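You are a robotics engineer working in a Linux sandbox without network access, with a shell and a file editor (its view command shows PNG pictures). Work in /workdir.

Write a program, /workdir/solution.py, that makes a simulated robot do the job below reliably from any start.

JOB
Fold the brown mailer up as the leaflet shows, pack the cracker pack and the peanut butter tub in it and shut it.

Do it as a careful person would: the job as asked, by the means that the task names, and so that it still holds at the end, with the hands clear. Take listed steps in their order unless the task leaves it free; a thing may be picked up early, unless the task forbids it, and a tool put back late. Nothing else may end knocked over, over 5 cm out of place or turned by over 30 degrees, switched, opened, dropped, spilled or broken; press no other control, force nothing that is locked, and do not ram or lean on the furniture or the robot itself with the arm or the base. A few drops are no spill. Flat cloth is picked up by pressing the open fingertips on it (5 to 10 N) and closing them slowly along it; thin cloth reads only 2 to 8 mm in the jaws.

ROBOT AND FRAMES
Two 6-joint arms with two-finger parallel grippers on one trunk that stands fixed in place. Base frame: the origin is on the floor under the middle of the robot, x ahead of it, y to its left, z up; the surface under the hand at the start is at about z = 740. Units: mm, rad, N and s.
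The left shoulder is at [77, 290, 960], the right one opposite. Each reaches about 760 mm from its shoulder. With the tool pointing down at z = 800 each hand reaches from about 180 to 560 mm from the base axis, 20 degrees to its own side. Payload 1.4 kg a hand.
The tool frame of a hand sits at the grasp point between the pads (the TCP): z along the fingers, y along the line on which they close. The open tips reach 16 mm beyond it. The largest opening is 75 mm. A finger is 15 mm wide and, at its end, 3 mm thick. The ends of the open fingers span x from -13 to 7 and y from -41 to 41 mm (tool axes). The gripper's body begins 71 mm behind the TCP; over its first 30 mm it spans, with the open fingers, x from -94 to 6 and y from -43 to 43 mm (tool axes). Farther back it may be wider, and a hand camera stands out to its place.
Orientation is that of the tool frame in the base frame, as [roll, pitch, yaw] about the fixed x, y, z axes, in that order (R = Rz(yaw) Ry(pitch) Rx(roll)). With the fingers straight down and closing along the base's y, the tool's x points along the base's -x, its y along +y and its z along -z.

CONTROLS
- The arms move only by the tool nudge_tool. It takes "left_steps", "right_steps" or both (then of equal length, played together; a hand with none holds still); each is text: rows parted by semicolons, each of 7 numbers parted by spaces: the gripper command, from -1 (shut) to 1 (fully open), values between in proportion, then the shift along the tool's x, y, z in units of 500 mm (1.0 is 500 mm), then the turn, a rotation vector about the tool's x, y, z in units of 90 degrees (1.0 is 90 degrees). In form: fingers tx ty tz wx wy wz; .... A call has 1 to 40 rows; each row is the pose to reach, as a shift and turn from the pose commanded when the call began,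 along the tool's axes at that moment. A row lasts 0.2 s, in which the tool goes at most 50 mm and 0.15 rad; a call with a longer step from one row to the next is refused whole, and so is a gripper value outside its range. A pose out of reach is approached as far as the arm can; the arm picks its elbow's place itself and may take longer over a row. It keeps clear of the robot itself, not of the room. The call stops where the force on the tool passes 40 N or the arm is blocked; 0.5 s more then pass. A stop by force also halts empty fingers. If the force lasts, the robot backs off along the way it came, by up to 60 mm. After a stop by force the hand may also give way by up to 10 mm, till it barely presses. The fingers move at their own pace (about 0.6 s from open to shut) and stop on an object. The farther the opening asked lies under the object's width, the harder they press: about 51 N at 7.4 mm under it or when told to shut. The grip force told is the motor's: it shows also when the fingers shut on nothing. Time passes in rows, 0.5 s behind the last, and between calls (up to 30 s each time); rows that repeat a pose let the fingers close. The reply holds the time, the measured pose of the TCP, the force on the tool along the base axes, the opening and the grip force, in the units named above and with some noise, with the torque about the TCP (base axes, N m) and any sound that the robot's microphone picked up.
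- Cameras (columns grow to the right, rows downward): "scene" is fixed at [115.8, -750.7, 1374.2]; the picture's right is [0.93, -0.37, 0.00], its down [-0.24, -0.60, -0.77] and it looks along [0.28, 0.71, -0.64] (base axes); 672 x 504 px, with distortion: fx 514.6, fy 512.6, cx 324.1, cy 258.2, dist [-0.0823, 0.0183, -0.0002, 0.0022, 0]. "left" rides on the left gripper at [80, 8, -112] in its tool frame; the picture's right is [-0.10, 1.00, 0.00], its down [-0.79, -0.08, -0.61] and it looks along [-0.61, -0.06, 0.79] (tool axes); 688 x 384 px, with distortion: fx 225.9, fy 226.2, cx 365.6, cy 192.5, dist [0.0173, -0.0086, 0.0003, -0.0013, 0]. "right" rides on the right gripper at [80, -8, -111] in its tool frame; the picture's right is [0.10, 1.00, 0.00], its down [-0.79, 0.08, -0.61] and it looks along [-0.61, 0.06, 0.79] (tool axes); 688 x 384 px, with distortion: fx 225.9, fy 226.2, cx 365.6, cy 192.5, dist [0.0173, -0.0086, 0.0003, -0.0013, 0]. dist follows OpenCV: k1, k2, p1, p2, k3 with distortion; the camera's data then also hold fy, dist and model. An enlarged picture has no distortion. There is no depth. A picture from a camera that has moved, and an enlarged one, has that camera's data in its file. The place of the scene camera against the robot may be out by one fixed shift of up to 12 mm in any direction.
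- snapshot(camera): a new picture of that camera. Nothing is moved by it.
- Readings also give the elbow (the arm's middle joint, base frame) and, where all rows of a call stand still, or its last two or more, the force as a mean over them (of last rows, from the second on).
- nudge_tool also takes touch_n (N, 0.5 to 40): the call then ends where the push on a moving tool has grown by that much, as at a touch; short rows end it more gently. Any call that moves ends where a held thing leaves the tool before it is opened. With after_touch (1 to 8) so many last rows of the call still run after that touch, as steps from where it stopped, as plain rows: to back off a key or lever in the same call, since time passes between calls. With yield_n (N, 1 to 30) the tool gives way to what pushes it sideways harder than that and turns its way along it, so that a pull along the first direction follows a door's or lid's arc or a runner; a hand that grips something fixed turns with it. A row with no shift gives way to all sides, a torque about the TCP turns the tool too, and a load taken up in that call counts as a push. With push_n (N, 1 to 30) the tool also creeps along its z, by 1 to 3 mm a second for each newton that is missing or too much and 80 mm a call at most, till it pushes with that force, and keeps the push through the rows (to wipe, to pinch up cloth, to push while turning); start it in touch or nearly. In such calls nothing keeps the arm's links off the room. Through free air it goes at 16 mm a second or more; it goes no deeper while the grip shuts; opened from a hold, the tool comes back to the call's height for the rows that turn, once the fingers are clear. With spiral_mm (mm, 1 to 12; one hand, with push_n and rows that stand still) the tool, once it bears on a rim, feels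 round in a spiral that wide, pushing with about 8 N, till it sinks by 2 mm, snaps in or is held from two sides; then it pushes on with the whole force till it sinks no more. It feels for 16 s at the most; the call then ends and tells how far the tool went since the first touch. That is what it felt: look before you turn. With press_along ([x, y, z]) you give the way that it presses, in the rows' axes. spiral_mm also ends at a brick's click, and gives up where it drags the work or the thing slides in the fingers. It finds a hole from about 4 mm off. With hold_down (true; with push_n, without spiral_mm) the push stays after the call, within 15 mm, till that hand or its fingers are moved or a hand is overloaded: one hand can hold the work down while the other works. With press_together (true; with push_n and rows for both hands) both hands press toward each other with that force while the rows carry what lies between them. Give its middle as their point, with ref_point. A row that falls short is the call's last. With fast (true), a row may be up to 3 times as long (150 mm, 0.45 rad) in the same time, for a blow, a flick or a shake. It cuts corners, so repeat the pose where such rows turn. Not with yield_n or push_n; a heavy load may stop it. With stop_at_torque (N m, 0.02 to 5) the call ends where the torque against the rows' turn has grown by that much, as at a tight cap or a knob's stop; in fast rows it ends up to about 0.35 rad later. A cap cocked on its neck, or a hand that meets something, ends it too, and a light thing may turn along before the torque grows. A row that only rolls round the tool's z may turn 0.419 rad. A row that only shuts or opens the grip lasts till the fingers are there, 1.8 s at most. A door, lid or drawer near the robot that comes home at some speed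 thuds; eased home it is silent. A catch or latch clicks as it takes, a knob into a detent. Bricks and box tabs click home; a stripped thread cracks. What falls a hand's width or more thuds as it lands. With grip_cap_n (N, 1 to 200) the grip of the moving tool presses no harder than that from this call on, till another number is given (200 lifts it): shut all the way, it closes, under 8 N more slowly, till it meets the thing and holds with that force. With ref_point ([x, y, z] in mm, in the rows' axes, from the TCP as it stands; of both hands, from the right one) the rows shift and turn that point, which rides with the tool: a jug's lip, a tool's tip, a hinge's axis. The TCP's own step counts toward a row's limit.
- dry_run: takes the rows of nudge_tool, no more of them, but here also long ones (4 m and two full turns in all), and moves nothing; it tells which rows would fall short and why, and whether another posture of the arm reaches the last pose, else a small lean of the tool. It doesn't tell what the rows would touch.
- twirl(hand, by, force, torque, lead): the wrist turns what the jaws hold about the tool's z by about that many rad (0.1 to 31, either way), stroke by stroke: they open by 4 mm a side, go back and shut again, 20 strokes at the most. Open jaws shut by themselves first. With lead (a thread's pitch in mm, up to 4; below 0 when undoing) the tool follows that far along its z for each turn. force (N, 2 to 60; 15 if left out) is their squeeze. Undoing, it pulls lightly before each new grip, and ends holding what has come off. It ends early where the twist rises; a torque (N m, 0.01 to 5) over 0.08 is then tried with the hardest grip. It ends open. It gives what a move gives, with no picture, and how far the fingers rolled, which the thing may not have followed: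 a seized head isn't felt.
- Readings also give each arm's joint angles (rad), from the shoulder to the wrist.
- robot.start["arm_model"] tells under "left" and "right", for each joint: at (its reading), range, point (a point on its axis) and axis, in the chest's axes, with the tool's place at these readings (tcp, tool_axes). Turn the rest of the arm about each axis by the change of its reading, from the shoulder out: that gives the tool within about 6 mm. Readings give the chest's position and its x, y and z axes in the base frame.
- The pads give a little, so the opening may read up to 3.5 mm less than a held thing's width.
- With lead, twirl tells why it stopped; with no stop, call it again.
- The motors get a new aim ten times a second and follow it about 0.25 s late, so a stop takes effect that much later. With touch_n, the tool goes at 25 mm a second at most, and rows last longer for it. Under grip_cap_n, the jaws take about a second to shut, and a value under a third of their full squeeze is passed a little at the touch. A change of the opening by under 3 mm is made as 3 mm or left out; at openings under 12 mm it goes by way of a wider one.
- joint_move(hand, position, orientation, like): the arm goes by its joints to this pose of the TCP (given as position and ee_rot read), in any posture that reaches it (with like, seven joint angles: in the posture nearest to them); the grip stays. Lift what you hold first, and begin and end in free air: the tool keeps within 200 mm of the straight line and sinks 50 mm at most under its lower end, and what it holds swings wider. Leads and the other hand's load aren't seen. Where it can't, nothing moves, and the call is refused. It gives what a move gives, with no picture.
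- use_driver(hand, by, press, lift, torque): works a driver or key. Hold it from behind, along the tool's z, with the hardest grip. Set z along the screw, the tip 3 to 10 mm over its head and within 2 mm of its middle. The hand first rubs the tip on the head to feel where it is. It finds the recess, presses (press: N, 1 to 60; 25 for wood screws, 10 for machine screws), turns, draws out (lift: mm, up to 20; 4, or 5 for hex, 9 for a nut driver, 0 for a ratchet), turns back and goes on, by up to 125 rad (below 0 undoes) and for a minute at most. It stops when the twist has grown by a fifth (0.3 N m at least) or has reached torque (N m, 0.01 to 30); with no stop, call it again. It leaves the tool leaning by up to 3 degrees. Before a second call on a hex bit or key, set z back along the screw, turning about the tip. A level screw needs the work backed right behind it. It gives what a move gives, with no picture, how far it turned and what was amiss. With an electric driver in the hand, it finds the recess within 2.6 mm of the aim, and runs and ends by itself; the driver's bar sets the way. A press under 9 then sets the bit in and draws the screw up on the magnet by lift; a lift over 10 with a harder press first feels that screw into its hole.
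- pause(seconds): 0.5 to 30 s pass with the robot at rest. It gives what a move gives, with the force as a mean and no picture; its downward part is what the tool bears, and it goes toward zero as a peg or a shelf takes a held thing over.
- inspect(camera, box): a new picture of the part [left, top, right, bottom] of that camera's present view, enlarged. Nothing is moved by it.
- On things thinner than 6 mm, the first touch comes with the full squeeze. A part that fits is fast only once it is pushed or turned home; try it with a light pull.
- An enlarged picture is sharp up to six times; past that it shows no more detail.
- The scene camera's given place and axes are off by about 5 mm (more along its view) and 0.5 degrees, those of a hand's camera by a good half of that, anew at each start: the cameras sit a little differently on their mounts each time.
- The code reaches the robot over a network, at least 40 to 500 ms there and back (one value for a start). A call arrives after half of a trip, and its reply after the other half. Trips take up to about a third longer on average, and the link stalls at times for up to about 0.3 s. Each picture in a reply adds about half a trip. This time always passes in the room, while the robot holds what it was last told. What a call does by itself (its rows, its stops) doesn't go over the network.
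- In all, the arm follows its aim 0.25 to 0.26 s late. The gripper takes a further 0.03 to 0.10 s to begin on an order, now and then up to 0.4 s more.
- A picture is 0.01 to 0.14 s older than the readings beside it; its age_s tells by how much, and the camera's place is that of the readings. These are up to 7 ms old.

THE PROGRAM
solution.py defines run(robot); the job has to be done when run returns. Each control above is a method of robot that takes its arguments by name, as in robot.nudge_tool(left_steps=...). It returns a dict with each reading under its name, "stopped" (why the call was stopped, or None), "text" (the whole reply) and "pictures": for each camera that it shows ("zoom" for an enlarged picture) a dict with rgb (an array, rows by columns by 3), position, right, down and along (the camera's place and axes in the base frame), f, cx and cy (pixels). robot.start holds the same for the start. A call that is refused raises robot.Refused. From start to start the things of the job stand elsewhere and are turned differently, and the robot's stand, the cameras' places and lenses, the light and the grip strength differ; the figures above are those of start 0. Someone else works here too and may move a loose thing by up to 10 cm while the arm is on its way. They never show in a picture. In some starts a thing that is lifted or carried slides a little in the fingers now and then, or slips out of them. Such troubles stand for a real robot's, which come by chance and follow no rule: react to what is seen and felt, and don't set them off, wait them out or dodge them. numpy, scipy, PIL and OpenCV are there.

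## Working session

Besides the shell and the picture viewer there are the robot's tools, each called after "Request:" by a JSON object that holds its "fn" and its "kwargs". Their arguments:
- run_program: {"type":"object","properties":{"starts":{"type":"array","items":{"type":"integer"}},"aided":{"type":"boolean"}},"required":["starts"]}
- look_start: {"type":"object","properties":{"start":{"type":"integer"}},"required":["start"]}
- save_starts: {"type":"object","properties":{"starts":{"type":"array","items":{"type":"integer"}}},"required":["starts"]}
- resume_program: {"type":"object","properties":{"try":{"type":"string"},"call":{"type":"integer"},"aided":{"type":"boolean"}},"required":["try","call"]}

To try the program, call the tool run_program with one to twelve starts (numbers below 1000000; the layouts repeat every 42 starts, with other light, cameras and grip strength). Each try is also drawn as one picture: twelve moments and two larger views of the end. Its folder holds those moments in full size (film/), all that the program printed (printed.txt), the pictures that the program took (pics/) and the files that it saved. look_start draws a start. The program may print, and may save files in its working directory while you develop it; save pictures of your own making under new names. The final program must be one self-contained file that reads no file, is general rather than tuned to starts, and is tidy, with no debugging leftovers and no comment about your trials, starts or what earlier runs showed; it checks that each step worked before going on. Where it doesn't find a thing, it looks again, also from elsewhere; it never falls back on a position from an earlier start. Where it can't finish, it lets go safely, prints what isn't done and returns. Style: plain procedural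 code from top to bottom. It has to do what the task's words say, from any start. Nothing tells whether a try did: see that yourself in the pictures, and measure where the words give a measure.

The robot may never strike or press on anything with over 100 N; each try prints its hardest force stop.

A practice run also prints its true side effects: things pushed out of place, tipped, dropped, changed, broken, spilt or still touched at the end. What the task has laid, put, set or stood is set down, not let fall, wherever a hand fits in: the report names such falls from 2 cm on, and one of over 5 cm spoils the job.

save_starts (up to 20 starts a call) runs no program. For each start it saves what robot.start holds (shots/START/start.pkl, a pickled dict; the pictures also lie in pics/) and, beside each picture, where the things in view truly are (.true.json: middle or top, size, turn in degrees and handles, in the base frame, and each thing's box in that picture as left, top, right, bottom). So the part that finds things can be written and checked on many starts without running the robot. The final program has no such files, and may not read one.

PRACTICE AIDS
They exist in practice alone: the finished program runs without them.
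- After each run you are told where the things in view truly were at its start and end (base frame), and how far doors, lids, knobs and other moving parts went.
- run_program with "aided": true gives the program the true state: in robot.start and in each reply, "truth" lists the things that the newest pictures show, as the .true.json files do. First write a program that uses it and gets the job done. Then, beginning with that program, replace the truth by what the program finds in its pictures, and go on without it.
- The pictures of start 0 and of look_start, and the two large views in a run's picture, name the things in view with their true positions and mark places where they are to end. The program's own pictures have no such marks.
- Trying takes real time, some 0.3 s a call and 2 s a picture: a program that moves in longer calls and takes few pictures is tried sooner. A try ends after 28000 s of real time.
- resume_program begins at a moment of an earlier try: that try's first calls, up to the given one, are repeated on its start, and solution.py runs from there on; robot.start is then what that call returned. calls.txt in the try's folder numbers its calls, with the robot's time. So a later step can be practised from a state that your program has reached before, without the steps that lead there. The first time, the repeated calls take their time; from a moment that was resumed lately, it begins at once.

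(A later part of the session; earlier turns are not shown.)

```bash
cd /workdir; cat src/a_geom.py src/b_model.py src/d_arm.py
```

```text
import re

import cv2
import numpy as np
from scipy.optimize import least_squares
from scipy.spatial.transform import Rotation

HANDS = ('left', 'right')
SIDE = {'left': 1.0, 'right': -1.0}
TABLE = 740.0
DOWN = np.diag([-1.0, 1.0, -1.0])
TIP = np.array([-3.0, 0.0, 16.0])
state = {}


# ---------------------------------------------------------------- poses

def pose(position=(0, 0, 0), rotation=np.eye(3)):
    T = np.eye(4)
    T[:3, :3], T[:3, 3] = rotation, position
    return T


def turn(axes, *degrees):
    """Rotation about the fixed axes named, in that order."""
    return Rotation.from_euler(axes, degrees if len(axes) > 1 else degrees[0], degrees=True).as_matrix()


def spin(vector):
    return cv2.Rodrigues(np.asarray(vector, float))[0]


def rotvec(R):
    return Rotation.from_matrix(R).as_rotvec()


def inverse(T):
    return pose(-T[:3, :3].T @ T[:3, 3], T[:3, :3].T)


def carry(T, points):
    return np.asarray(points, float) @ T[:3, :3].T + T[:3, 3]


def between(A, B, t):
    return pose(A[:3, 3] + t * (B[:3, 3] - A[:3, 3]), A[:3, :3] @ spin(t * rotvec(A[:3, :3].T @ B[:3, :3])))


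def apart(A, B):
    return np.linalg.norm(A[:3, 3] - B[:3, 3]), np.linalg.norm(rotvec(A[:3, :3].T @ B[:3, :3]))


def twist(T):
    return np.r_[T[:3, 3], rotvec(T[:3, :3])]


def untwist(x):
    return pose(x[:3], spin(x[3:6]))


# ---------------------------------------------------------------- the mailer
# Mailer frame: origin under the middle of the floor panel, u towards the lid, v to the left, z up.

CARD = 3.0


def both_halves(half):
    return half + [(u, -v) for u, v in half[::-1]]


def make_panels():
    """name: (parent, point on the crease, its axis, outline in the flat blank)."""
    notch = [(-134.5 + 10.5 * np.cos(a), 10.5 * np.sin(a)) for a in np.radians([15, 45, 70, 90])]
    corner = [(304.7 + 20 * np.sin(a), 72 + 20 * np.cos(a)) for a in np.radians([0, 30, 60, 90])]
    panels = {
        'floor': (None, (0, 0), (0, 0), both_halves([(-66.5, 108.3), (66.5, 108.3)])),
        'front': ('floor', (-66.5, 0), (0, 1), both_halves(notch + [(-134.5, 105), (-66.5, 105)])),
        'back': ('floor', (66.5, 0), (0, -1), both_halves([(66.5, 105), (135.5, 105)])),
        'lid': ('back', (135.5, 0), (0, -1), both_halves([(135.5, 97), (264, 97)])),
        'flap': ('lid', (264, 0), (0, -1), both_halves([(264, 92)] + corner))}
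    ear = [(68.5, 105), (68.5, 162.5), (72.5, 166.5), (117, 166.5), (129.5, 141), (132, 105)]
    inner = [(62.5, 184.1), (60.5, 250), (48, 250), (45.5, 253), (24.5, 253), (22, 250)]
    wing = [(136.5, 97), (138, 106), (143, 117), (152, 128), (165, 139), (178, 148), (191, 156), (235, 156), (256, 97)]
    for hand, s in SIDE.items():
        for name, parent, v, outline in (
                ('front ear', 'front', 105, [(-u, v) for u, v in ear]),
                ('back ear', 'back', 105, ear),
                ('outer', 'floor', 108.3, [(-67.3, 108.3), (-67.3, 177.3), (67.3, 177.3), (67.3, 108.3)]),
                ('top', hand + ' outer', 177.3, [(-62.5, 177.3), (-62.5, 184.1), (62.5, 184.1), (62.5, 177.3)]),
                ('inner', hand + ' top', 184.1, inner + [(-u, v) for u, v in inner[::-1]]),
                ('wing', 'lid', 97, wing)):
            panels[hand + ' ' + name] = (parent, (0, s * v), (s, 0), [(a, s * b) for a, b in outline])
    return panels


PANELS = make_panels()
NAMES = list(PANELS)
SLOTS = [[(a * 21, b * 99), (a * 49, b * 99), (a * 49, b * 103.5), (a * 21, b * 103.5)] for a in (1, -1) for b in (1, -1)]


def panel_poses(folds):
    """Where each panel is in the mailer frame, for crease angles in degrees."""
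    poses = {'floor': np.eye(4)}
    for name in NAMES[1:]:
        parent, point, axis, _ = PANELS[name]
        R, p = spin(np.radians(folds.get(name, 0.0)) * np.r_[axis, 0.0]), np.r_[point, CARD / 2]
        poses[name] = poses[parent] @ pose(p - R @ p, R)
    return poses


def make_rim(spacing=5.0):
    """Points along all panel rims: panel, place, outward normal, and the crease it lies on (0: a cut edge)."""
    rows = []
    for k, name in enumerate(NAMES):
        creases = [(j, PANELS[n]) for j, n in enumerate(NAMES) if j and name in (n, PANELS[n][0])]
        for loop, sign in [(PANELS[name][3], 1)] + [(slot, -1) for slot in SLOTS if k == 0]:
            loop = np.array(loop, float)
            sign *= np.sign(cv2.contourArea(loop.astype(np.float32), oriented=True))
            for a, b in zip(loop, np.roll(loop, -1, 0)):
                length = np.linalg.norm(b - a)
                count = int(round(length / (spacing if len(loop) > 4 or length > 30 else spacing / 2)))
                normal = sign * np.array([b[1] - a[1], a[0] - b[0]]) / length
                for p in a + np.outer((np.arange(count) + 0.5) / max(count, 1), b - a):
                    on = [j for j, (_, point, axis, _) in creases
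                          if abs((p - point) @ normal) < 0.2 and abs(normal @ axis) < 0.01]
                    rows.append(np.r_[k, p, normal, on[0] if on else 0])
    rows = np.array(rows)
    zeros = np.zeros((len(rows), 1))
    return rows[:, 0].astype(int), np.c_[rows[:, 1:3], zeros], np.c_[rows[:, 3:5], zeros], rows[:, 5].astype(int)


def make_sheet():
    """Map of the flat blank, 2 cells a millimetre, holding each panel's number plus one."""
    sheet = np.zeros((1100, 1100), np.uint8)
    for k, name in enumerate(NAMES):
        cv2.fillPoly(sheet, [np.int32((np.array(PANELS[name][3]) + (160, 275)) * 32)], k + 1, shift=4)
    return sheet


RIM_PANEL, RIM_POINT, RIM_NORMAL, RIM_CREASE = make_rim()
SHEET = make_sheet()


def hangs_on(name, crease):
    return name is not None and (name == crease or hangs_on(PANELS[name][0], crease))


def first_hit(eye, points, poses, skip=None):
    """For rays from eye through points: the share of the way at which card is met, and which panel (-1: none)."""
    nearest, panel = np.full(len(points), np.inf), np.full(len(points), -1)
    for k, name in enumerate(NAMES):
        back = inverse(poses[name])
        e, ray = carry(back, eye), (points - eye) @ back[:3, :3].T
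        for level in (0.3, CARD - 0.3):
            t = (level - e[2]) / np.where(np.abs(ray[:, 2]) < 1e-6, 1e-6, ray[:, 2])
            cell = np.clip((e[:2] + t[:, None] * ray[:, :2] + (160, 275)) * 2 + 0.5, 0, 1099).astype(int)
            hit = (SHEET[cell[:, 1], cell[:, 0]] == k + 1) & (t > 0) & (t < nearest)
            if skip is not None:
                hit &= skip != k
            nearest[hit], panel[hit] = t[hit], k
    return nearest, panel


def visible_edges(eye, folds, only):
    """The rim points of the panels named that show as edges from eye: panel, place in the blank, and direction in the blank."""
    poses = panel_poses(folds)
    stack = np.array([poses[n] for n in NAMES])
    local_eye = np.array([carry(inverse(T), eye) for T in stack])[RIM_PANEL]
    side_seen = ((local_eye - RIM_POINT) * RIM_NORMAL).sum(1) > 0
    bent = np.array([True] + [abs(folds.get(n, 0.0)) > 40 for n in NAMES[1:]])[RIM_CREASE]
    wanted = bent & np.isin(NAMES, only)[RIM_PANEL]
    chosen, points = [], []
    for level, face_seen in ((CARD, local_eye[:, 2] > CARD), (0.0, local_eye[:, 2] < 0)):
        index = np.nonzero((face_seen | side_seen) & wanted & ((RIM_CREASE == 0) | (level == 0)))[0]
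        chosen.append(index)
        points.append(RIM_POINT[index] + (0, 0, level))
    chosen, points = np.concatenate(chosen), np.vstack(points)
    panel = RIM_PANEL[chosen]
    placed = np.einsum('nij,nj->ni', stack[panel, :3, :3], points) + stack[panel, :3, 3]
    share = first_hit(eye, placed, poses, skip=panel)[0]
    free = (1 - share) * np.linalg.norm(placed - eye, axis=1) < 1.0
    return panel[free], points[free], np.cross((0, 0, 1), RIM_NORMAL[chosen[free]])


# ---------------------------------------------------------------- the hand

def hand_parts(opening):
    """Corners of the convex pieces of a hand, in its tool frame."""
    def block(x, y, z):
        return [(a, b, c) for a in x for b in y for c in z]

    parts = [block((-94, 7), (-46, 46), (-72, -101)), block((-80, -8), (-35, 35), (-101, -260)),
             block((-10, 105), (-25, 25), (-135, -100))]
    for s in (1, -1):
        def layer(x, thickness, z):
            return block(x, (s * opening / 2, s * (opening / 2 + thickness)), (z,))
        neck, root = layer((-22, 6), 7, -17), layer((-62, 7), 21, -52)
        parts += [layer((-8, 3), 3, 16) + neck, neck + root, root + layer((-94, 7), 23, -64) + layer((-94, 7), 23, -73)]
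    return [np.array(part, float) for part in parts]


# ---------------------------------------------------------------- the arms
# state['x'] holds all that is estimated from pictures, state['P'] its covariance: for each arm its joint offsets,
# sag, joint gains, base and camera mount errors; the scene camera's error; the mailer's x, y and turn.

JOINT_RANGE = np.array([[-2.58, 2.58], [-1.535, 2.059], [0.035, 3.054], [-1.535, 1.535], [0.035, 3.106], [-2.059, 2.059]])
JOINT_STIFFNESS = np.array([80, 80, 80, 10, 10, 10.0])
LINK_WEIGHT = np.array([14.4, 9.6, 4.6, 3.9, 7.8])
STRAIGHT_ELBOW = 0.45
WRIST_TO_TCP = np.array([44.0, 0.0, 166.3])
BLOCK = {'left': slice(0, 30), 'right': slice(30, 60), 'scene': slice(60, 66), 'mailer': slice(66, 69)}
MM_DEG = np.array([1, 1, 1, np.pi / 180, np.pi / 180, np.pi / 180])
ARM_MEAN = np.r_[np.zeros(6), 0, 0.05, 0.12, 0.4, 0.4, 0.4, np.zeros(18)]
ARM_SPREAD = np.r_[1, 1.5, 1.5, 3, 2.5, 3.5, 0.01, 0.08, 0.1, 0.4, 0.6, 0.6, 0.5, 0.4, 0.6, 0.6, 0.4, 0.2,
                   4, 4, 3, 0.4, 0.7, 0.1, 2, 2, 2, 0.3, 0.3, 0.3]


class Failure(Exception):
    pass


def arm_chain(hand, q):
    """The tool's pose at joint angles q, with a point on each joint's axis and that axis."""
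    s = SIDE[hand]
    R, p, points, axes = np.eye(3), np.array([60, 300 * s, 960.0]), [], []
    for link, axis, angle in (((0, 0, 0), (0, 0, -s), q[0]), ((20, 0, 0), (0, 1, 0), q[1]),
                              ((0, 0, 264), (0, 1, 0), q[2]), ((-60, 0, 245), (0, 1, 0), q[3] - np.pi / 2),
                              ((74, 0, 0), (0, 0, s), q[4] - np.pi / 2), ((0, 0, 0), (-s, 0, 0), q[5])):
        p = p + R @ link
        points.append(p)
        axes.append(R @ axis)
        R = R @ spin(np.multiply(axis, angle))
    R = R @ [[0, 0, 1], [0, 1, 0], [-1, 0, 0]]
    return pose(p + R @ WRIST_TO_TCP, R), np.array(points), np.array(axes)


def joints_for(hand, T):
    """Joint angles that give the tool pose T, or come as near as the arm's length allows."""
    s = SIDE[hand]
    wrist = T[:3, 3] - T[:3, :3] @ WRIST_TO_TCP - (60, 300 * s, 960)
    heading = np.arctan2(wrist[1], wrist[0])
    R = spin([0, 0, -heading]) @ T[:3, :3]
    pitch, swing = np.arctan2(-R[2, 2], R[0, 2]), np.arcsin(np.clip(R[1, 2], -1, 1))
    across = (spin([0, pitch, 0]) @ spin([0, 0, swing])).T @ R[:, 1]
    out, up = np.hypot(*wrist[:2]) - 20 - 74 * np.cos(pitch), wrist[2] + 74 * np.sin(pitch)
    upper, fore = 264.0, np.hypot(245, 60)
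    elbow = np.arccos(np.clip((out ** 2 + up ** 2 - upper ** 2 - fore ** 2) / (2 * upper * fore), -1, 0.99))
    shoulder = np.arctan2(out, up) - np.arctan2(fore * np.sin(elbow), upper + fore * np.cos(elbow))
    elbow += np.arctan2(60, 245)
    return np.array([-s * heading, shoulder, elbow, pitch - shoulder - elbow + np.pi / 2, np.pi / 2 + s * swing,
                     -s * np.arctan2(across[2], across[1])])


def joint_margin(hand, T):
    q = joints_for(hand, T)
    return min((q - JOINT_RANGE[:, 0]).min(), (JOINT_RANGE[:, 1] - q).min(), q[2] - STRAIGHT_ELBOW)


def joint_errors(hand, q, errors):
    T, p, axes = arm_chain(hand, q)
    centres = np.array([(p[1] + p[2]) / 2, (p[2] + p[3]) / 2, (p[3] + p[4]) / 2, p[4], carry(T, (-30, 0, -100))])
    lever = (centres[None] - p[:, None]) / 1000
    load = np.triu(lever[..., 0] * axes[:, 1:2] - lever[..., 1] * axes[:, :1], -1) @ LINK_WEIGHT
    return np.radians(errors[0] + errors[1] * load + errors[2] * (q - (0.5, 0.5, 1.5, 0.8, 1.5, 0.5)))


def base_error(hand, errors):
    base = pose((60, 300 * SIDE[hand], 960))
    return base @ untwist(errors[3] * MM_DEG) @ inverse(base)


def true_tool(hand, reading, x=None):
    """Where the tool truly is when the robot reads this pose."""
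    errors, q = (state['x'] if x is None else x)[BLOCK[hand]].reshape(5, 6), joints_for(hand, reading)
    return base_error(hand, errors) @ arm_chain(hand, q + joint_errors(hand, q, errors))[0]


def reading_for(hand, T):
    """The pose to command so that the tool truly gets to T."""
    errors = state['x'][BLOCK[hand]].reshape(5, 6)
    goal = joints_for(hand, inverse(base_error(hand, errors)) @ T)
    q = goal - joint_errors(hand, goal - joint_errors(hand, goal, errors), errors)
    return arm_chain(hand, np.clip(q, JOINT_RANGE[:, 0] + 0.015, JOINT_RANGE[:, 1] - 0.015))[0]


def pressing(hand, T, force, point=TIP):
    """The pose to aim at so that the soft arm, held at T, pushes with this force (base axes) at a point of the tool."""
    q = joints_for(hand, T)
    _, points, axes = arm_chain(hand, q)
    torques = np.cross(axes, (carry(T, point) - points) / 1000) @ force
    return arm_chain(hand, q + torques / JOINT_STIFFNESS)[0]


def reading(hand):
    reply = state['reply']
    return pose(reply[hand + '_position'], Rotation.from_euler('xyz', reply[hand + '_ee_rot']).as_matrix())


def tool(hand):
    return true_tool(hand, reading(hand))


def aimed(hand):
    return true_tool(hand, state['command'][hand])


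def begin(robot):
    state.update(robot=robot, reply=robot.start, opening={hand: 75.0 for hand in HANDS}, folds={}, unsure=set(), clicks=0,
                 x=np.r_[ARM_MEAN, ARM_MEAN, np.zeros(6), 360, 0, 0], random=np.random.default_rng(0),
                 P=np.diag(np.r_[ARM_SPREAD, ARM_SPREAD, 8, 8, 8, 0.5, 0.5, 0.5, 70, 90, 30] ** 2))
    state['command'] = {hand: reading(hand) for hand in HANDS}
    state['mount'] = {hand: inverse(reading(hand)) @ given_pose(robot.start['pictures'][hand]) for hand in HANDS}


# ---------------------------------------------------------------- moving

def on_the_way(hand, A, B, share):
    """A pose on the straight line from A to B; wide turns are made as the joints would make them."""
    T = between(A, B, share)
    if apart(A, B)[1] > 0.5 and share < 1:
        T[:3, :3] = arm_chain(hand, (1 - share) * joints_for(hand, A) + share * joints_for(hand, B))[0][:3, :3]
    return T


def plan_rows(paths, step):
    """One command and opening a row, taking the hands together through their lists of true poses and openings."""
    rows = {hand: [(state['command'][hand], state['opening'][hand])] for hand in paths}
    at = {hand: (aimed(hand), state['opening'][hand]) for hand in paths}
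    for k in range(max(len(path) for path in paths.values())):
        to = {hand: path[min(k, len(path) - 1)] for hand, path in paths.items()}
        gaps = np.array([apart(at[hand][0], to[hand][0]) for hand in paths])
        count = max(1, int(np.ceil((gaps / (step, min(0.13, step / 100))).max() - 0.01)))
        for share in np.arange(1, count + 1) / count:
            goals = {hand: reading_for(hand, on_the_way(hand, at[hand][0], to[hand][0], share)) for hand in paths}
            parts = int(max(np.divide(apart(rows[hand][-1][0], T), (48, 0.145)).max() for hand, T in goals.items())) + 1
            for hand, T in goals.items():
                opening = at[hand][1] + share * (to[hand][1] - at[hand][1])
                rows[hand] += [(between(rows[hand][-1][0], T, (i + 1) / parts), opening) for i in range(parts)]
        at = to
    return {hand: line[1:] for hand, line in rows.items()}


def with_openings(hand, path):
    """A pose, or a list of poses and (pose, opening) pairs, as a list of pairs."""
    opening, pairs = state['opening'][hand], []
    for item in path if isinstance(path, list) else [path]:
        T, opening = item if isinstance(item, tuple) else (item, opening)
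        pairs.append((T, opening))
    return pairs


def play(rows, options):
    """Sends up to 40 rows for each hand. Gives the number of rows that were played before any stop."""
    steps = {}
    for hand, line in rows.items():
        back = inverse(state['command'][hand])
        numbers = [np.r_[opening / 37.5 - 1, twist(back @ T) / np.repeat([500, np.pi / 2], 3)] for T, opening in line]
        steps[hand + '_steps'] = '; '.join(' '.join('%.5f' % n for n in row) for row in numbers)
    reply = state['reply'] = state['robot'].nudge_tool(**steps, **options)
    last = re.search(r'(?:stopped in|as far as the arm can:) row (\d+)', (reply['stopped'] or '') + reply['text'])
    done = int(last[1]) if last else len(line)
    state['clicks'] += reply['text'].count('click')
    for hand, line in rows.items():
        state['command'][hand], state['opening'][hand] = line[done - 1]
    for hand in HANDS:
        if reply['stopped'] or hand + ' hand out of reach' in reply['text']:
            state['command'][hand] = reading(hand)
            state['unsure'].add(hand)
    return done


def move(paths, step=40.0, **options):
    """Plays a path for each hand named, in steps of so many millimetres. Gives False if a hand was blocked."""
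    rows = plan_rows({hand: with_openings(hand, path) for hand, path in paths.items()}, step)
    waiting = {hand: (state['command'][hand], state['opening'][hand]) for hand in HANDS if hand not in paths}
    while len(next(iter(rows.values()))):
        done = play({hand: line[:40] for hand, line in rows.items()}, options)
        rows = {hand: line[done:] for hand, line in rows.items()}
        stopped = state['reply']['stopped']
        blocked = bool(stopped) and 'held thing' not in stopped or 'would meet' in state['reply']['text']
        if stopped or 'out of reach' in state['reply']['text']:
            goals = {**(waiting if stopped else {}), **{hand: line[0] for hand, line in rows.items() if line and not blocked}}
            if goals:
                play(plan_rows({hand: [(true_tool(hand, T), opening)] for hand, (T, opening) in goals.items()}, 10), {})
        if blocked:
            return False
    return True


def resync(hands):
    """After a stop the robot's command is only known roughly; in free air a move by the joints sets it anew."""
    for hand in hands:
        T = state['command'][hand]
        if hand in state['unsure'] or apart(T, reading(hand))[0] > 10:
            try:
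                state['reply'] = state['robot'].joint_move(
                    hand=hand, position=T[:3, 3].tolist(), like=list(state['reply'][hand + '_joint angles']),
                    orientation=Rotation.from_matrix(T[:3, :3]).as_euler('xyz').tolist())
                state['unsure'].discard(hand)
            except state['robot'].Refused:
                pass


def set_grip(hand, opening, newtons=200):
    """Opens or shuts a hand where it stands, and gives the opening that it then reads."""
    move({hand: [(aimed(hand), opening)] * 5}, grip_cap_n=newtons)
    return state['reply'][hand + '_opening']


def settle(goals, tolerance=1.5, tries=3):
    """Works off the joints' friction: corrects the aim till the fingertips stand at their goals."""
    for _ in range(tries):
        misses = {hand: carry(goal, TIP) - carry(tool(hand), TIP) for hand, goal in goals.items()}
        off = {hand: miss for hand, miss in misses.items() if np.linalg.norm(miss) > tolerance}
        if not off:
            return
        move({hand: pose(0.8 * np.clip(miss, -8, 8)) @ aimed(hand) for hand, miss in off.items()})
```

```bash
cd /workdir; cat src/e_look.py src/f_hands.py src/g_survey.py
```

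```text
# ---------------------------------------------------------------- keeping track of the mailer

def mailer_pose(x=None):
    east, north, heading = (state['x'] if x is None else x)[BLOCK['mailer']]
    return pose((east, north, TABLE), spin([0, 0, np.radians(heading)]))


def camera_pose(view, x=None):
    x, camera = state['x'] if x is None else x, view['camera']
    if camera == 'scene':
        return view['pose'] @ untwist(x[BLOCK['scene']] * MM_DEG)
    mount = state['mount'][camera]
    return true_tool(camera, view['pose'] @ inverse(mount), x) @ mount @ untwist(x[BLOCK[camera]][24:] * MM_DEG)


def mailer_in(view, x=None):
    return inverse(camera_pose(view, x)) @ mailer_pose(x)


def arm_parts(hand):
    """Convex pieces of a whole arm, in the base frame."""
    T = tool(hand)
    points = arm_chain(hand, joints_for(hand, T))[1]
    cube = np.array([(a, b, c) for a in (-1, 1) for b in (-1, 1) for c in (-1, 1)]) * 38.0
    links = [np.vstack([a + cube, b + cube]) for a, b in zip(points[:4], points[1:5])]
    return [carry(T, part) for part in hand_parts(state['reply'][hand + '_opening'])] + links


def open_view(picture, camera):
    """A prepared picture in which the robot's own parts are marked as hidden."""
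    view = dict(prepare(picture), camera=camera)
    back = inverse(camera_pose(view))
    for hand in HANDS:
        if hand == camera:
            mount = inverse(state['mount'][hand])
            parts = [carry(mount, part) for part in hand_parts(state['reply'][hand + '_opening'])]
        else:
            parts = [carry(back, part) for part in arm_parts(hand)]
        hide(view, parts, int(view['K'][0, 0] / (32 if hand == camera else 100)))
    return view


def take_view(camera):
    return open_view(state['robot'].snapshot(camera=camera)['pictures'][camera], camera)


def expectation(view):
    """The mailer's expected pose in the camera's frame, its slopes by the estimate, and the covariance of its error."""
    x, expected = state['x'], mailer_in(view)
    slopes = np.zeros((6, len(x)))
    for k in np.r_[BLOCK[view['camera']], BLOCK['mailer']]:
        slopes[:, k] = twist(inverse(expected) @ mailer_in(view, x + 0.01 * (np.arange(len(x)) == k))) / 0.01
    noise = np.diag((np.array([0.4, 0.4, 0.4, 0.05, 0.05, 0.05]) * MM_DEG) ** 2)
    if view['camera'] != 'scene':
        wrist = np.vstack([np.cross(np.eye(3), -inverse(expected)[:3, 3]).T, np.eye(3)])
        noise += wrist @ wrist.T * np.radians(0.2) ** 2
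    return expected, slopes, slopes @ state['P'] @ slopes.T + noise


def search_poses(view, expected, spread, only):
    """The few most promising shifts and turns of the mailer within a wide spread."""
    root, random = np.linalg.cholesky(spread), state['random']
    points, shrink = random.normal(size=(3000, 6)) * 1.2, 0.3
    for blur in (7, 4, 2):
        changes = np.tile(np.eye(4), (len(points), 1, 1))
        changes[:, :3, 3], changes[:, :3, :3] = points @ root.T[:, :3], Rotation.from_rotvec(points @ root.T[:, 3:]).as_matrix()
        scores = rate_poses(view, expected, state['folds'], changes, blur, only)
        scores = scores / (abs(scores).max() + 1e-9) - 0.006 * (points ** 2).sum(1)
        if blur > 2:
            points = np.repeat(points[np.argsort(-scores)[:40]], 40, axis=0) + shrink * random.normal(size=(1600, 6))
            shrink *= 0.4
    return points[best_few(scores, points, 3, 0.6)] @ root.T


def match_view(view, only=NAMES, near=None):
    """Fits the panels named to a view, letting the folded creases give a little. near: a pose to start from."""
    folds = state['folds']
    expected, slopes, spread = expectation(view)
    prior = np.diag(np.r_[np.zeros(6), np.full(len(folds), 3.0 ** -2)])
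    prior[:6, :6] = np.linalg.inv(spread)
    blur = view['K'][0, 0] * np.sqrt(np.trace(spread[:3, :3])) / np.linalg.norm(expected[:3, 3])
    starts = [np.zeros(6) if near is None else twist(inverse(expected) @ near)]
    if near is None and blur > 4:
        starts += list(search_poses(view, expected, spread, only))
    matches = []
    for start in starts:
        found, angles, information = fit_mailer(view, expected, folds, list(folds), prior,
                                                np.r_[start, np.zeros(len(folds))], only)
        strength, weight, _ = edge_support(view, found, angles, only)
        change = twist(inverse(expected) @ found)
        surprise = change @ prior[:6, :6] @ change
        matches.append({'score': strength @ weight - 0.5 * surprise, 'support': strength @ weight / (weight.sum() + 10),
                        'surprise': surprise, 'pose': found, 'folds': angles, 'change': change, 'slopes': slopes,
                        'spread': spread, 'left_over': np.linalg.inv(information + prior)})
    return max(matches, key=lambda match: match['score'])


def absorb(match):
    """Takes a match into the estimate."""
    gain = state['P'] @ match['slopes'].T @ np.linalg.inv(match['spread'])
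    state['x'] = state['x'] + gain @ match['change']
    state['P'] = state['P'] - gain @ (match['spread'] - match['left_over'][:6, :6]) @ gain.T
    state['folds'] = match['folds']


def loosen(shift, degrees):
    """The mailer may have moved by about this much."""
    state['P'] = state['P'] + np.diag(np.r_[np.zeros(66), shift, shift, degrees] ** 2)


def forget_mailer(place, spread):
    block = BLOCK['mailer']
    state['x'][block], state['P'][block], state['P'][:, block] = place, 0, 0
    state['P'][block, block] = np.diag(np.square(spread))


def search_blank(view):
    """The best match of the flat blank anywhere in front of the robot, and the place that it started from."""
    grid = np.array([(x, y) for x in range(230, 500, 10) for y in range(-230, 231, 10)], float)
    found = []
    for heading in range(-56, 57, 7):
        forget_mailer((360, 0, heading), (1, 1, 1))
        changes = inverse(mailer_pose()) @ [pose((x, y, TABLE), mailer_pose()[:3, :3]) for x, y in grid]
        scores = rate_poses(view, mailer_in(view), {}, changes, 6)
        found += [(scores[k], *grid[k], heading) for k in best_few(scores, grid, 3, 35)]
    found = np.array(found)
    matches = []
    for k in best_few(found[:, 0], found[:, 1:] * (1, 1, 3), 5, 40):
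        forget_mailer(found[k, 1:], (18, 18, 5))
        matches.append((match_view(view), found[k, 1:]))
    return max(matches, key=lambda pair: pair[0]['score'])


def without(creases):
    return [name for name in NAMES if not any(hangs_on(name, crease) for crease in creases)]


def evidence(views, poses, folds, only):
    total = 0.0
    for view, T in zip(views, poses):
        strength, weight, _ = edge_support(view, T, folds, only)
        total += (strength - 0.3) @ weight
    return total


def fit_views(views, ranges):
    """Places the mailer by its steady panels, tries each angle of the creases in ranges, then fits all together."""
    x, P, pending = state['x'], state['P'], list(ranges)
    matches = [match_view(view, without(pending)) for view in views]
    best = max(matches, key=lambda match: match['score'])
    absorb(best)
    poses = [(match if match is best else match_view(view, without(pending)))['pose'] for view, match in zip(views, matches)]
    for name, (low, high) in ranges.items():
        pending.remove(name)
        trials = [{**state['folds'], name: angle} for angle in np.arange(low, high + 1, 3.0)]
        state['folds'] = max(trials, key=lambda folds: evidence(views, poses, folds, without(pending)))
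    state.update(x=x, P=P)
    supports = []
    for view, T in zip(views, poses):
        match = match_view(view, near=T)
        absorb(match)
        supports.append(match['support'] if match['surprise'] < 40 else 0.0)
    return np.mean(supports)


def look(ranges=None, cameras=HANDS):
    """Finds the mailer anew. ranges: creases to be measured, each with the least and greatest angle it may have."""
    views = [take_view(camera) for camera in cameras]
    before, results = {key: state[key] for key in ('x', 'P', 'folds')}, []
    for shift, degrees in ((0, 0), (20, 7), (55, 18)):
        state.update(before)
        loosen(shift, degrees)
        support = fit_views(views, ranges or {})
        results.append((support - shift / 2000, {key: state[key] for key in before}))
        if support > 0.58:
            break
    support, best = max(results, key=lambda result: result[0])
    state.update(best if support > 0.33 else before)
    return support > 0.33


# ---------------------------------------------------------------- hand poses and plain moves

ON_TABLE = pose((0, 0, TABLE))
VIEWPOINTS = ((-30, 155, 130, 35, 20, 10), (-50, 130, 170, 15, 10, 15), (-10, 190, 150, 60, 25, 10))


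def other(hand):
    return HANDS[1 - HANDS.index(hand)]


def polar(radius, degrees):
    return radius * np.array([np.cos(np.radians(degrees)), np.sin(np.radians(degrees))])


def fold(name):
    return state['folds'].get(name, 0.0)


def mailer_place():
    return state['x'][BLOCK['mailer']].copy()


def spot(hand, u, w, z, yaw=0.0, out=0.0, lean=0.0, frame=None):
    """The pose with the fingertips at u, w (towards the hand's own side) and z of the mailer.

    In degrees: yaw turns the fingers' heel inwards, out tips the hand to its own side, lean tips it to the robot.
    """
    s = SIDE[hand]
    R = turn('zyx', -s * yaw, -lean, -s * out) @ DOWN
    return (mailer_pose() if frame is None else frame) @ pose(np.array([u, s * w, z]) - R @ TIP, R)


def tip_place(hand):
    """The fingertips' u, w and z."""
    return carry(inverse(mailer_pose()) @ tool(hand), TIP) * (1, SIDE[hand], 1)


def raised(T, height):
    return pose((0, 0, height)) @ T


def backed(T, distance):
    return T @ pose((0, 0, -distance))


def within_reach(hand, T):
    """T, tipped about the fingertips towards the shoulder as far as the arm needs."""
    tip = carry(T, TIP)
    axis = np.cross(tip - (60, 300 * SIDE[hand], 0), (0, 0, 1))
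    for degrees in range(0, 50, 2):
        tipped = pose(tip, spin(np.radians(degrees) * axis / np.linalg.norm(axis))) @ pose(-tip) @ T
        if joint_margin(hand, tipped) > 0.12:
            break
    return tipped


def pushing(hand, T, force):
    """The aim for pushing at T with a force given along u, w and z."""
    return pressing(hand, T, mailer_pose()[:3, :3] @ np.multiply(force, (1, SIDE[hand], 1)))


def press_down(goals, newtons):
    """Lands the fingertips gently on their places and leaves them pressing there."""
    move({hand: raised(T, 18) for hand, T in goals.items()}, step=25)
    move({hand: [T, pressing(hand, T, (0, 0, -newtons))] for hand, T in goals.items()}, step=6)


def lift_off(hands, height):
    move({hand: [tool(hand), raised(tool(hand), 12), within_reach(hand, raised(tool(hand), height))] for hand in hands}, step=20)


def let_go(hand, opening):
    """Takes the load off the arm, so that it doesn't spring away, and opens the hand."""
    move({hand: [tool(hand)] * 2}, step=8)
    set_grip(hand, opening)


def stand_back(hands=HANDS, viewpoint=VIEWPOINTS[0]):
    move({hand: (within_reach(hand, spot(hand, *viewpoint)), 0) for hand in hands})
    resync(hands)


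def measure(ranges=None, hands=HANDS):
    """Takes the hands back and looks at the mailer, from other places too if need be."""
    loosen(4, 2)
    for viewpoint in VIEWPOINTS:
        stand_back(hands, viewpoint)
        if look(ranges, hands):
            return
    raise Failure('the mailer can no longer be made out')


# ---------------------------------------------------------------- finding and placing the blank

def find_blank():
    for x, y, yaw in ((330, 130, 35), (300, 200, 60), (380, 110, 15)):
        move({hand: (spot(hand, x, y, 170, yaw, frame=ON_TABLE), 0) for hand in HANDS})
        views = [take_view(camera) for camera in HANDS]
        match, place = max((search_blank(view) for view in views), key=lambda pair: pair[0]['score'])
        forget_mailer(place, (18, 18, 5))
        absorb(match)
        if min(match_view(view)['support'] for view in views) > 0.3:
            for view in views:
                absorb(match_view(view))
            return
        state['x'][:60], state['P'] = np.r_[ARM_MEAN, ARM_MEAN], np.diag(np.r_[ARM_SPREAD, ARM_SPREAD, np.ones(9)] ** 2)
    raise Failure('the mailer was not found')


def survey(*viewpoints):
    """Looks at the flat blank from several poses, which also tells how far off the arms' readings are."""
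    for viewpoint in viewpoints:
        frame = pose(mailer_pose()[:3, 3])
        move({hand: (within_reach(hand, spot(hand, *viewpoint, frame)), 0) for hand in HANDS})
        look()


def slide_mailer(goal):
    """Drags the blank to goal (x, y, turn) under both hands' fingertips, which turn along with it."""
    frames = [pose((x, y, TABLE), turn('z', heading)) for x, y, heading in np.linspace(mailer_place(), goal, 6)]
    paths = {hand: [within_reach(hand, spot(hand, 0, 140, CARD, 35, 0, 0, frame)) for frame in frames] for hand in HANDS}
    move({hand: (within_reach(hand, raised(path[0], 60)), 0) for hand, path in paths.items()})
    press_down({hand: path[0] for hand, path in paths.items()}, 4)
    pulls = {hand: carry(path[-1], TIP) - carry(path[-2], TIP) for hand, path in paths.items()}
    move({hand: [pressing(hand, T, 2.4 * pulls[hand] / (np.linalg.norm(pulls[hand]) + 0.5) - (0, 0, 4)) for T in path[1:]]
          for hand, path in paths.items()}, step=12)
    left, right = (carry(tool(hand), TIP)[:2] for hand in HANDS)
    lift_off(HANDS, 60)
    forget_mailer((*(left + right) / 2, np.degrees(np.arctan2(right[0] - left[0], left[1] - right[1]))), (7, 7, 4))


def square_blank():
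    """Lays the blank straight before the robot, short of the leaflet behind it and of the table's edge."""
    x = mailer_place()[0]
    goal = np.array([max(min(x + 10, 370), x - 35), 0, 0])
    for viewpoints in (((-30, 130, 70, 0, 40, 0), (20, 110, 140, 40, 0, 20)), ((20, 150, 60, 70, 10, -10),), VIEWPOINTS[:1]):
        if (abs(mailer_place() - goal) > (10, 12, 3)).any():
            slide_mailer(goal)
        survey(*viewpoints)
    if (abs(mailer_place() - goal) > (20, 30, 8)).any():
        raise Failure('the blank could not be laid straight')
```

```bash
cd /workdir; cat src/h_walls.py src/i_roll.py
```

```text
# ---------------------------------------------------------------- raising flat panels

def about_crease(T, name, degrees):
    """T carried round with a panel as that is turned on by so many degrees."""
    _, point, axis, _ = PANELS[name]
    crease = mailer_pose() @ panel_poses(state['folds'])[name] @ pose((*point, CARD / 2))
    return crease @ pose(rotation=spin(np.radians(degrees) * np.r_[axis, 0.0])) @ inverse(crease) @ T


def prise(hand, astride, name):
    """Lifts a flat panel: one finger presses behind its crease, the other grips its edge, and the wrist turns."""
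    place = inverse(mailer_pose()) @ astride
    thumb = min((TIP + (0, 39, 0), TIP - (0, 39, 0)), key=lambda p: np.linalg.norm(carry(place, p)[:2]))
    move({hand: (raised(astride, 90), 75)})
    move({hand: raised(astride, 10)}, step=25)
    settle({hand: raised(astride, 8)}, 1.0)
    lag = (carry(aimed(hand), TIP) - carry(tool(hand), TIP)) * (1, 1, 0)
    move({hand: [pose(lag) @ astride, pressing(hand, astride, (0, 0, -18), 0.35 * thumb + 0.65 * TIP)]}, step=5)
    set_grip(hand, 50, 12)
    start = pose(carry(tool(hand), TIP) - carry(astride, TIP) + (0, 0, 2)) @ astride
    arc = [about_crease(start, name, angle) for angle in np.linspace(0, 50, 10)]
    move({hand: [pressing(hand, T, (0, 0, -18), thumb) for T in arc]}, step=6)
    set_grip(hand, 75)
    move({hand: [tool(hand), raised(arc[-2], 22), raised(arc[4], 60), raised(astride, 100)]}, step=15)


def push_over(hand, at, crease, length, start, stiffness, newtons, dwell):
    """Takes a raised panel by its edge with the pad of one finger and folds it flat onto its neighbour.

    at(s, z, opening) is the hand's pose with that finger s out from the mailer's middle and z high;
    stiffness is the force at the edge for each degree that the crease is strained.
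    """
    inward = carry(at(0, 0, 0), TIP) - carry(at(1, 0, 0), TIP)

    def pad_at(s, z, opening, force=(0, 0)):
        return pressing(hand, at(s, z, opening), force[0] * inward - (0, 0, force[1])), opening

    overlap = min(15, length * np.sin(np.radians(start)) - 7)
    path = []
    for degrees in np.r_[np.linspace(start, 90, 8), 105, 120, 135, 150, 165, 176]:
        spring = stiffness * min(degrees - start, 11 + 0.4 * degrees) * (1 if degrees <= 90 else 1.3)
        force = polar(spring, degrees - 90) + polar(np.interp(degrees, (35, 70), (3.5, 0)), degrees)
        s, z = polar(length, degrees) + (1, -overlap) if degrees <= 90 else polar(length - 16, degrees) + (0, 3)
        path.append(pad_at(crease + s, z, np.interp(degrees, (25, 75), (70, 32)), force))
    s, z = polar(length, start) + (crease + 10, -overlap)
    move({hand: [pad_at(s, 95, 70), pad_at(s, z + 12, 70)]}, step=25)
    flat = crease - length + 16
    move({hand: [pad_at(s, z, 70)] + path + [pad_at(flat + 4, 5, 32, (0, newtons))] * dwell
          + [pad_at(flat, 8, 32), pad_at(flat + 12, 40, 32), pad_at(crease + 8, 60, 50), pad_at(crease + 14, 100, 50)]}, step=7)


def prise_up(hand, astride, name):
    """Prises a flat panel till it stays high enough for a finger to get hold of."""
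    for _ in range(4):
        if fold(name) > 11:
            return
        prise(hand, astride(), name)
        measure({name: (0, 39)})
    if fold(name) <= 11:
        raise Failure('the %s panel could not be lifted' % name)


def fold_back_ear(hand):
    """Folds a back ear right over onto its wall, from where it springs back to upright."""
    name, holder = hand + ' back ear', other(hand)
    lean = np.interp(mailer_place()[0], (330, 410), (18, 26))

    def at(s, z, opening):
        return spot(hand, 95, *((s, z) - polar(opening / 2, -10)), 0, 10, lean)

    for attempt in range(3):
        prise_up(hand, lambda: spot(hand, 92, 135, 2.5, 0, 2.2, lean), name)
        hold = spot(holder, 95, 40, CARD, 0, 15, lean)
        move({holder: raised(hold, 100)})
        press_down({holder: hold}, 18)
        push_over(hand, at, 105, 61.5, fold(name), 0.03, 4, 1 + 3 * attempt)
        lift_off([holder], 100)
        measure({name: (0, 111)})
        if fold(name) > 83:
            return
    raise Failure('the %s does not stay up' % name)


# ---------------------------------------------------------------- the front wall and its ears

def fold_front_wall():
    """Folds the front wall right over onto the floor, from where it springs back to upright."""
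    def at(s, z, opening):
        return spot('right', opening / 2 - s, 65, z, 90, 25)

    for attempt in range(3):
        prise_up('right', lambda: spot('right', -101, 50, 1.5, 90, 0, 2.2), 'front')
        hold = spot('left', 30, 55, CARD, 90, 25)
        move({'left': raised(hold, 110), 'right': spot('right', -100, 90, 110, 90, 20)})
        press_down({'left': hold}, 25)
        push_over('right', at, 66.5, 68, min(fold('front'), 85), 0.085, 18, 10 + 10 * attempt)
        lift_off(['left'], 110)
        measure({'front': (9, 111), 'left front ear': (-69, 9), 'right front ear': (-69, 9)})
        if fold('front') > 86:
            return
    raise Failure('the front wall does not stay up')


def on_front_wall(hand, w):
    return spot(hand, -72.5, w, 42, 90, 27, 8)


def hold_front_wall(hand):
    grasp = on_front_wall(hand, 63)
    move({hand: [(raised(grasp, 60), 40), raised(grasp, 35)]})
    move({hand: grasp}, step=15)
    set_grip(hand, 0)
    move({hand: pressing(hand, tool(hand), (0, 0, -10))}, step=8)


def ear_jaws(hand, degrees, z=38):
    """One finger behind a front ear that stands at this angle, the other in front of the wall."""
    w, u = polar(42, degrees) + (105, -72) + polar(6, degrees - 90)
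    front = min(u, -86)
    return spot(hand, (u + front) / 2, w, z, 90, 27, 4), u - front


def fold_front_ear(hand):
    """Sweeps a front ear round with one finger and squeezes it against the wall, which the other hand holds."""
    name, holder = hand + ' front ear', other(hand)
    for attempt in range(3):
        start, shut = fold(name) - 22, on_front_wall(hand, 64)
        hold_front_wall(holder)
        move({hand: [ear_jaws(hand, start, 100), ear_jaws(hand, start, 75)]}, step=30)
        move({hand: [ear_jaws(hand, degrees) for degrees in np.linspace(start, 165, 12)]}, step=8)
        move({hand: [(shut, 20)] + [(shut, 0)] * (3 + 3 * attempt) + [(shut, 22)] * 2
              + [ear_jaws(hand, degrees) for degrees in (165, 150, 130, 110, 90, 70)] + [ear_jaws(hand, 70, 100)]}, step=12)
        let_go(holder, 36)
        lift_off([holder], 60)
        measure({'front': (60, 102), name: (-60, 111)})
        if fold(name) > 83:
            return
    raise Failure('the %s does not stay in' % name)


# ---------------------------------------------------------------- the back wall

def take_back_ear(hand, lean):
    u, z = polar(54, fold('back') + 46) + (66.5, 1.5)
    grasp = spot(hand, u, 105, z, lean=lean)
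    move({hand: (within_reach(hand, raised(grasp, 60)), 36)})
    move({hand: [within_reach(hand, raised(grasp, 35)), grasp]}, step=15)
    settle({hand: grasp})
    return set_grip(hand, 0) > 1.2


def leave_back_ear(hand):
    let_go(hand, 36)
    move({hand: [backed(tool(hand), 45), pose((0, 20 * SIDE[hand], 30)) @ backed(tool(hand), 60)]}, step=20)


def turn_back_wall(hand, degrees, newtons, x=None):
    """Turns the wall by the ear that the hand holds, pressing the floor on the table, and drags the mailer to x."""
    start, way = tool(hand), 0.0 if x is None else x - mailer_place()[0]
    move({hand: [pressing(hand, pose((way * share ** 2, 0, 0)) @ about_crease(start, 'back', share * (degrees - fold('back'))), (0, 0, -newtons))
                 for share in np.linspace(0, 1, 9)]}, step=6)
    state['folds'] = {'lid': -5.0, 'flap': 0.0, **state['folds'], 'back': degrees}
    state['x'][66] += way
    loosen(abs(way) / 4, abs(way) / 15)


def lift_back_wall(x):
    """The right hand takes the wall as far up as its wrist goes and keeps hold of it."""
    lean = np.interp(mailer_place()[0], (284, 408), (-12, 8))
    for _ in range(3):
        if take_back_ear('right', lean):
            turn_back_wall('right', min(64, fold('back') + 56 - lean), 5, x)
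            return
        leave_back_ear('right')
        measure()
    raise Failure('the back wall could not be taken hold of')


def make_room_in_front():
    """Near the robot, the lid has to be off the table before the blank can go farther out towards the leaflet."""
    for _ in range(3):
        if mailer_place()[0] > 335:
            return
        lift_back_wall(358)
        leave_back_ear('right')
        measure({'back': (0, 45)})
    if mailer_place()[0] < 325:
        raise Failure('the mailer lies too near the robot')


def hold_back_wall():
    """Leaves the left hand holding the back wall just short of upright and the mailer down."""
    lift_back_wall(380)
    measure({'back': (30, 75)}, ['left'])
    if not take_back_ear('left', fold('back') - 55):
        raise Failure('the back wall could not be handed over')
    leave_back_ear('right')
    stand_back(['right'])
    for _ in range(4):
        turn_back_wall('left', 86, 15)
        measure({'back': (70, 100)}, ['right'])
        if 84 < fold('back') < 88.5:
            return


# ---------------------------------------------------------------- rolling the side walls

OUTER, INNER = 1, -1


def finger_at(hand, which, w, z, opening, out, inward=0, down=0):
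    """The aim and opening that put the outer or the inner fingertip at w and z, pushing inwards and down."""
    w, z = (w, z) - which * polar(opening / 2, -out)
    force = mailer_pose()[:3, :3] @ (0, -SIDE[hand] * inward, -down)
    return pressing(hand, spot(hand, 8, w, z, 0, out, 25), force, TIP + (0, which * SIDE[hand] * opening / 2, 0)), opening


def finger_place(hand, which):
    tip = TIP + (0, which * SIDE[hand] * state['reply'][hand + '_opening'] / 2, 0)
    return carry(inverse(mailer_pose()) @ tool(hand), tip) * (1, SIDE[hand], 1)


def raise_side(hand):
    """The other hand tips the tray, so that a finger gets under the side's edge and can raise it."""
    keeper = other(hand)
    level, edge = aimed(keeper), mailer_pose() @ pose((0, SIDE[keeper] * 108, 0))
    move({keeper: edge @ pose(rotation=turn('x', 5 * SIDE[hand])) @ inverse(edge) @ level}, step=5)
    move({hand: [finger_at(hand, OUTER, 280, 90, 75, 40), finger_at(hand, OUTER, 275, 22, 75, 40)]}, step=25)
    move({hand: [finger_at(hand, OUTER, 268, 5, 75, 40), finger_at(hand, OUTER, 234, 5, 75, 40)]}, step=8)
    move({keeper: level, hand: finger_at(hand, OUTER, 234, 18, 75, 40)}, step=5)
    move({hand: [finger_at(hand, OUTER, *polar(radius, degrees) + (108.3, 1.5), 75, out, 3 * np.sin(np.radians(degrees)))
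                 for radius, degrees, out in ((127, 22, 40), (124, 45, 40), (114, 65, 35), (100, 80, 27), (90, 89, 20))]}, step=8)


def break_top_crease(hand):
    """Pushes just above the narrow top strip, which a push on the far edge would leave straight."""
    move({hand: raised(aimed(hand), 90 - finger_place(hand, OUTER)[2])}, step=5)
    move({hand: [finger_at(hand, OUTER, w, z, 75, 20, inward, down)
                 for w, z, inward, down in ((105, 88, 6, 6), (101, 86, 8, 12), (96, 83, 7, 14), (92, 77, 4, 15))]}, step=5)
    move({hand: [finger_at(hand, OUTER, w, z, 75, out)
                 for w, z, out in ((92, 76, 20), (105, 90, 20), (150, 90, 30), (175, 110, 30), (180, 160, 30))]}, step=12)


def roll_inner_wall(hand):
    """Takes the inner wall over the ears and down with the inner finger, while the outer one meets the outer wall."""
    move({hand: [finger_at(hand, INNER, 200, 160, 40, 35), finger_at(hand, INNER, 190, 100, 40, 35)]}, step=20)
    move({hand: [finger_at(hand, INNER, w, z, opening, out, down=down) for w, z, opening, out, down in (
        (150, 100, 60, 35, 0), (110, 110, 70, 35, 0), (75, 108, 75, 35, 1), (54, 94, 75, 30, 2), (46, 76, 75, 25, 2),
        (47, 55, 70, 15, 3), (55, 37, 60, 5, 3), (66, 24, 48, 0, 3), (75, 17, 38, 0, 3), (84, 16, 28, 0, 0),
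        (92, 17, 19, 0, -2))]}, step=7)


def seat_tabs(hand):
    """Squeezes the double wall lightly till the tabs stand over their slots, then slides the grip down till they click."""
    for _ in range(3):
        move({hand: [tool(hand)] * 2}, step=8)
        for _ in range(6):
            set_grip(hand, 14)
            if set_grip(hand, 8.5) < 9.6 and state['reply'][hand + '_grip_force'] < 14:
                break
        start = tool(hand)
        for newtons in (14, 20):
            if state['clicks'] < 2:
                move({hand: [pushing(hand, start, (0, 0, -newtons))] * 2}, step=4)
        if state['clicks'] >= 2:
            return True
        let_go(hand, 16)
        move({hand: spot(hand, 8, 104, 20, lean=25)}, step=5)
    return False


def on_side_wall(hand):
    return spot(hand, 8, 105, 28, lean=22)


def hold_side_wall(hand):
    move({hand: [(backed(on_side_wall(hand), 95), 45), backed(on_side_wall(hand), 60)]})
    move({hand: on_side_wall(hand)}, step=15)
    set_grip(hand, 0)
    move({hand: pushing(hand, tool(hand), (0, 0, -15))}, step=6)


def leave_side_wall(hand):
    let_go(hand, 40)
    move({hand: backed(tool(hand), 90)}, step=15)


def roll_side(hand):
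    state['clicks'] = 0
    raise_side(hand)
    break_top_crease(hand)
    roll_inner_wall(hand)
    latched = seat_tabs(hand)
    leave_side_wall(hand)
    if not latched:
        raise Failure('the tabs of the %s wall did not click into their slots' % hand)
    state['folds'] = {**state['folds'], hand + ' outer': 90.0, hand + ' top': 81.0, hand + ' inner': 99.0}


def change_holder():
    measure(hands=['right'])
    hold_side_wall('right')
    leave_back_ear('left')
    measure(hands=['left'])
```

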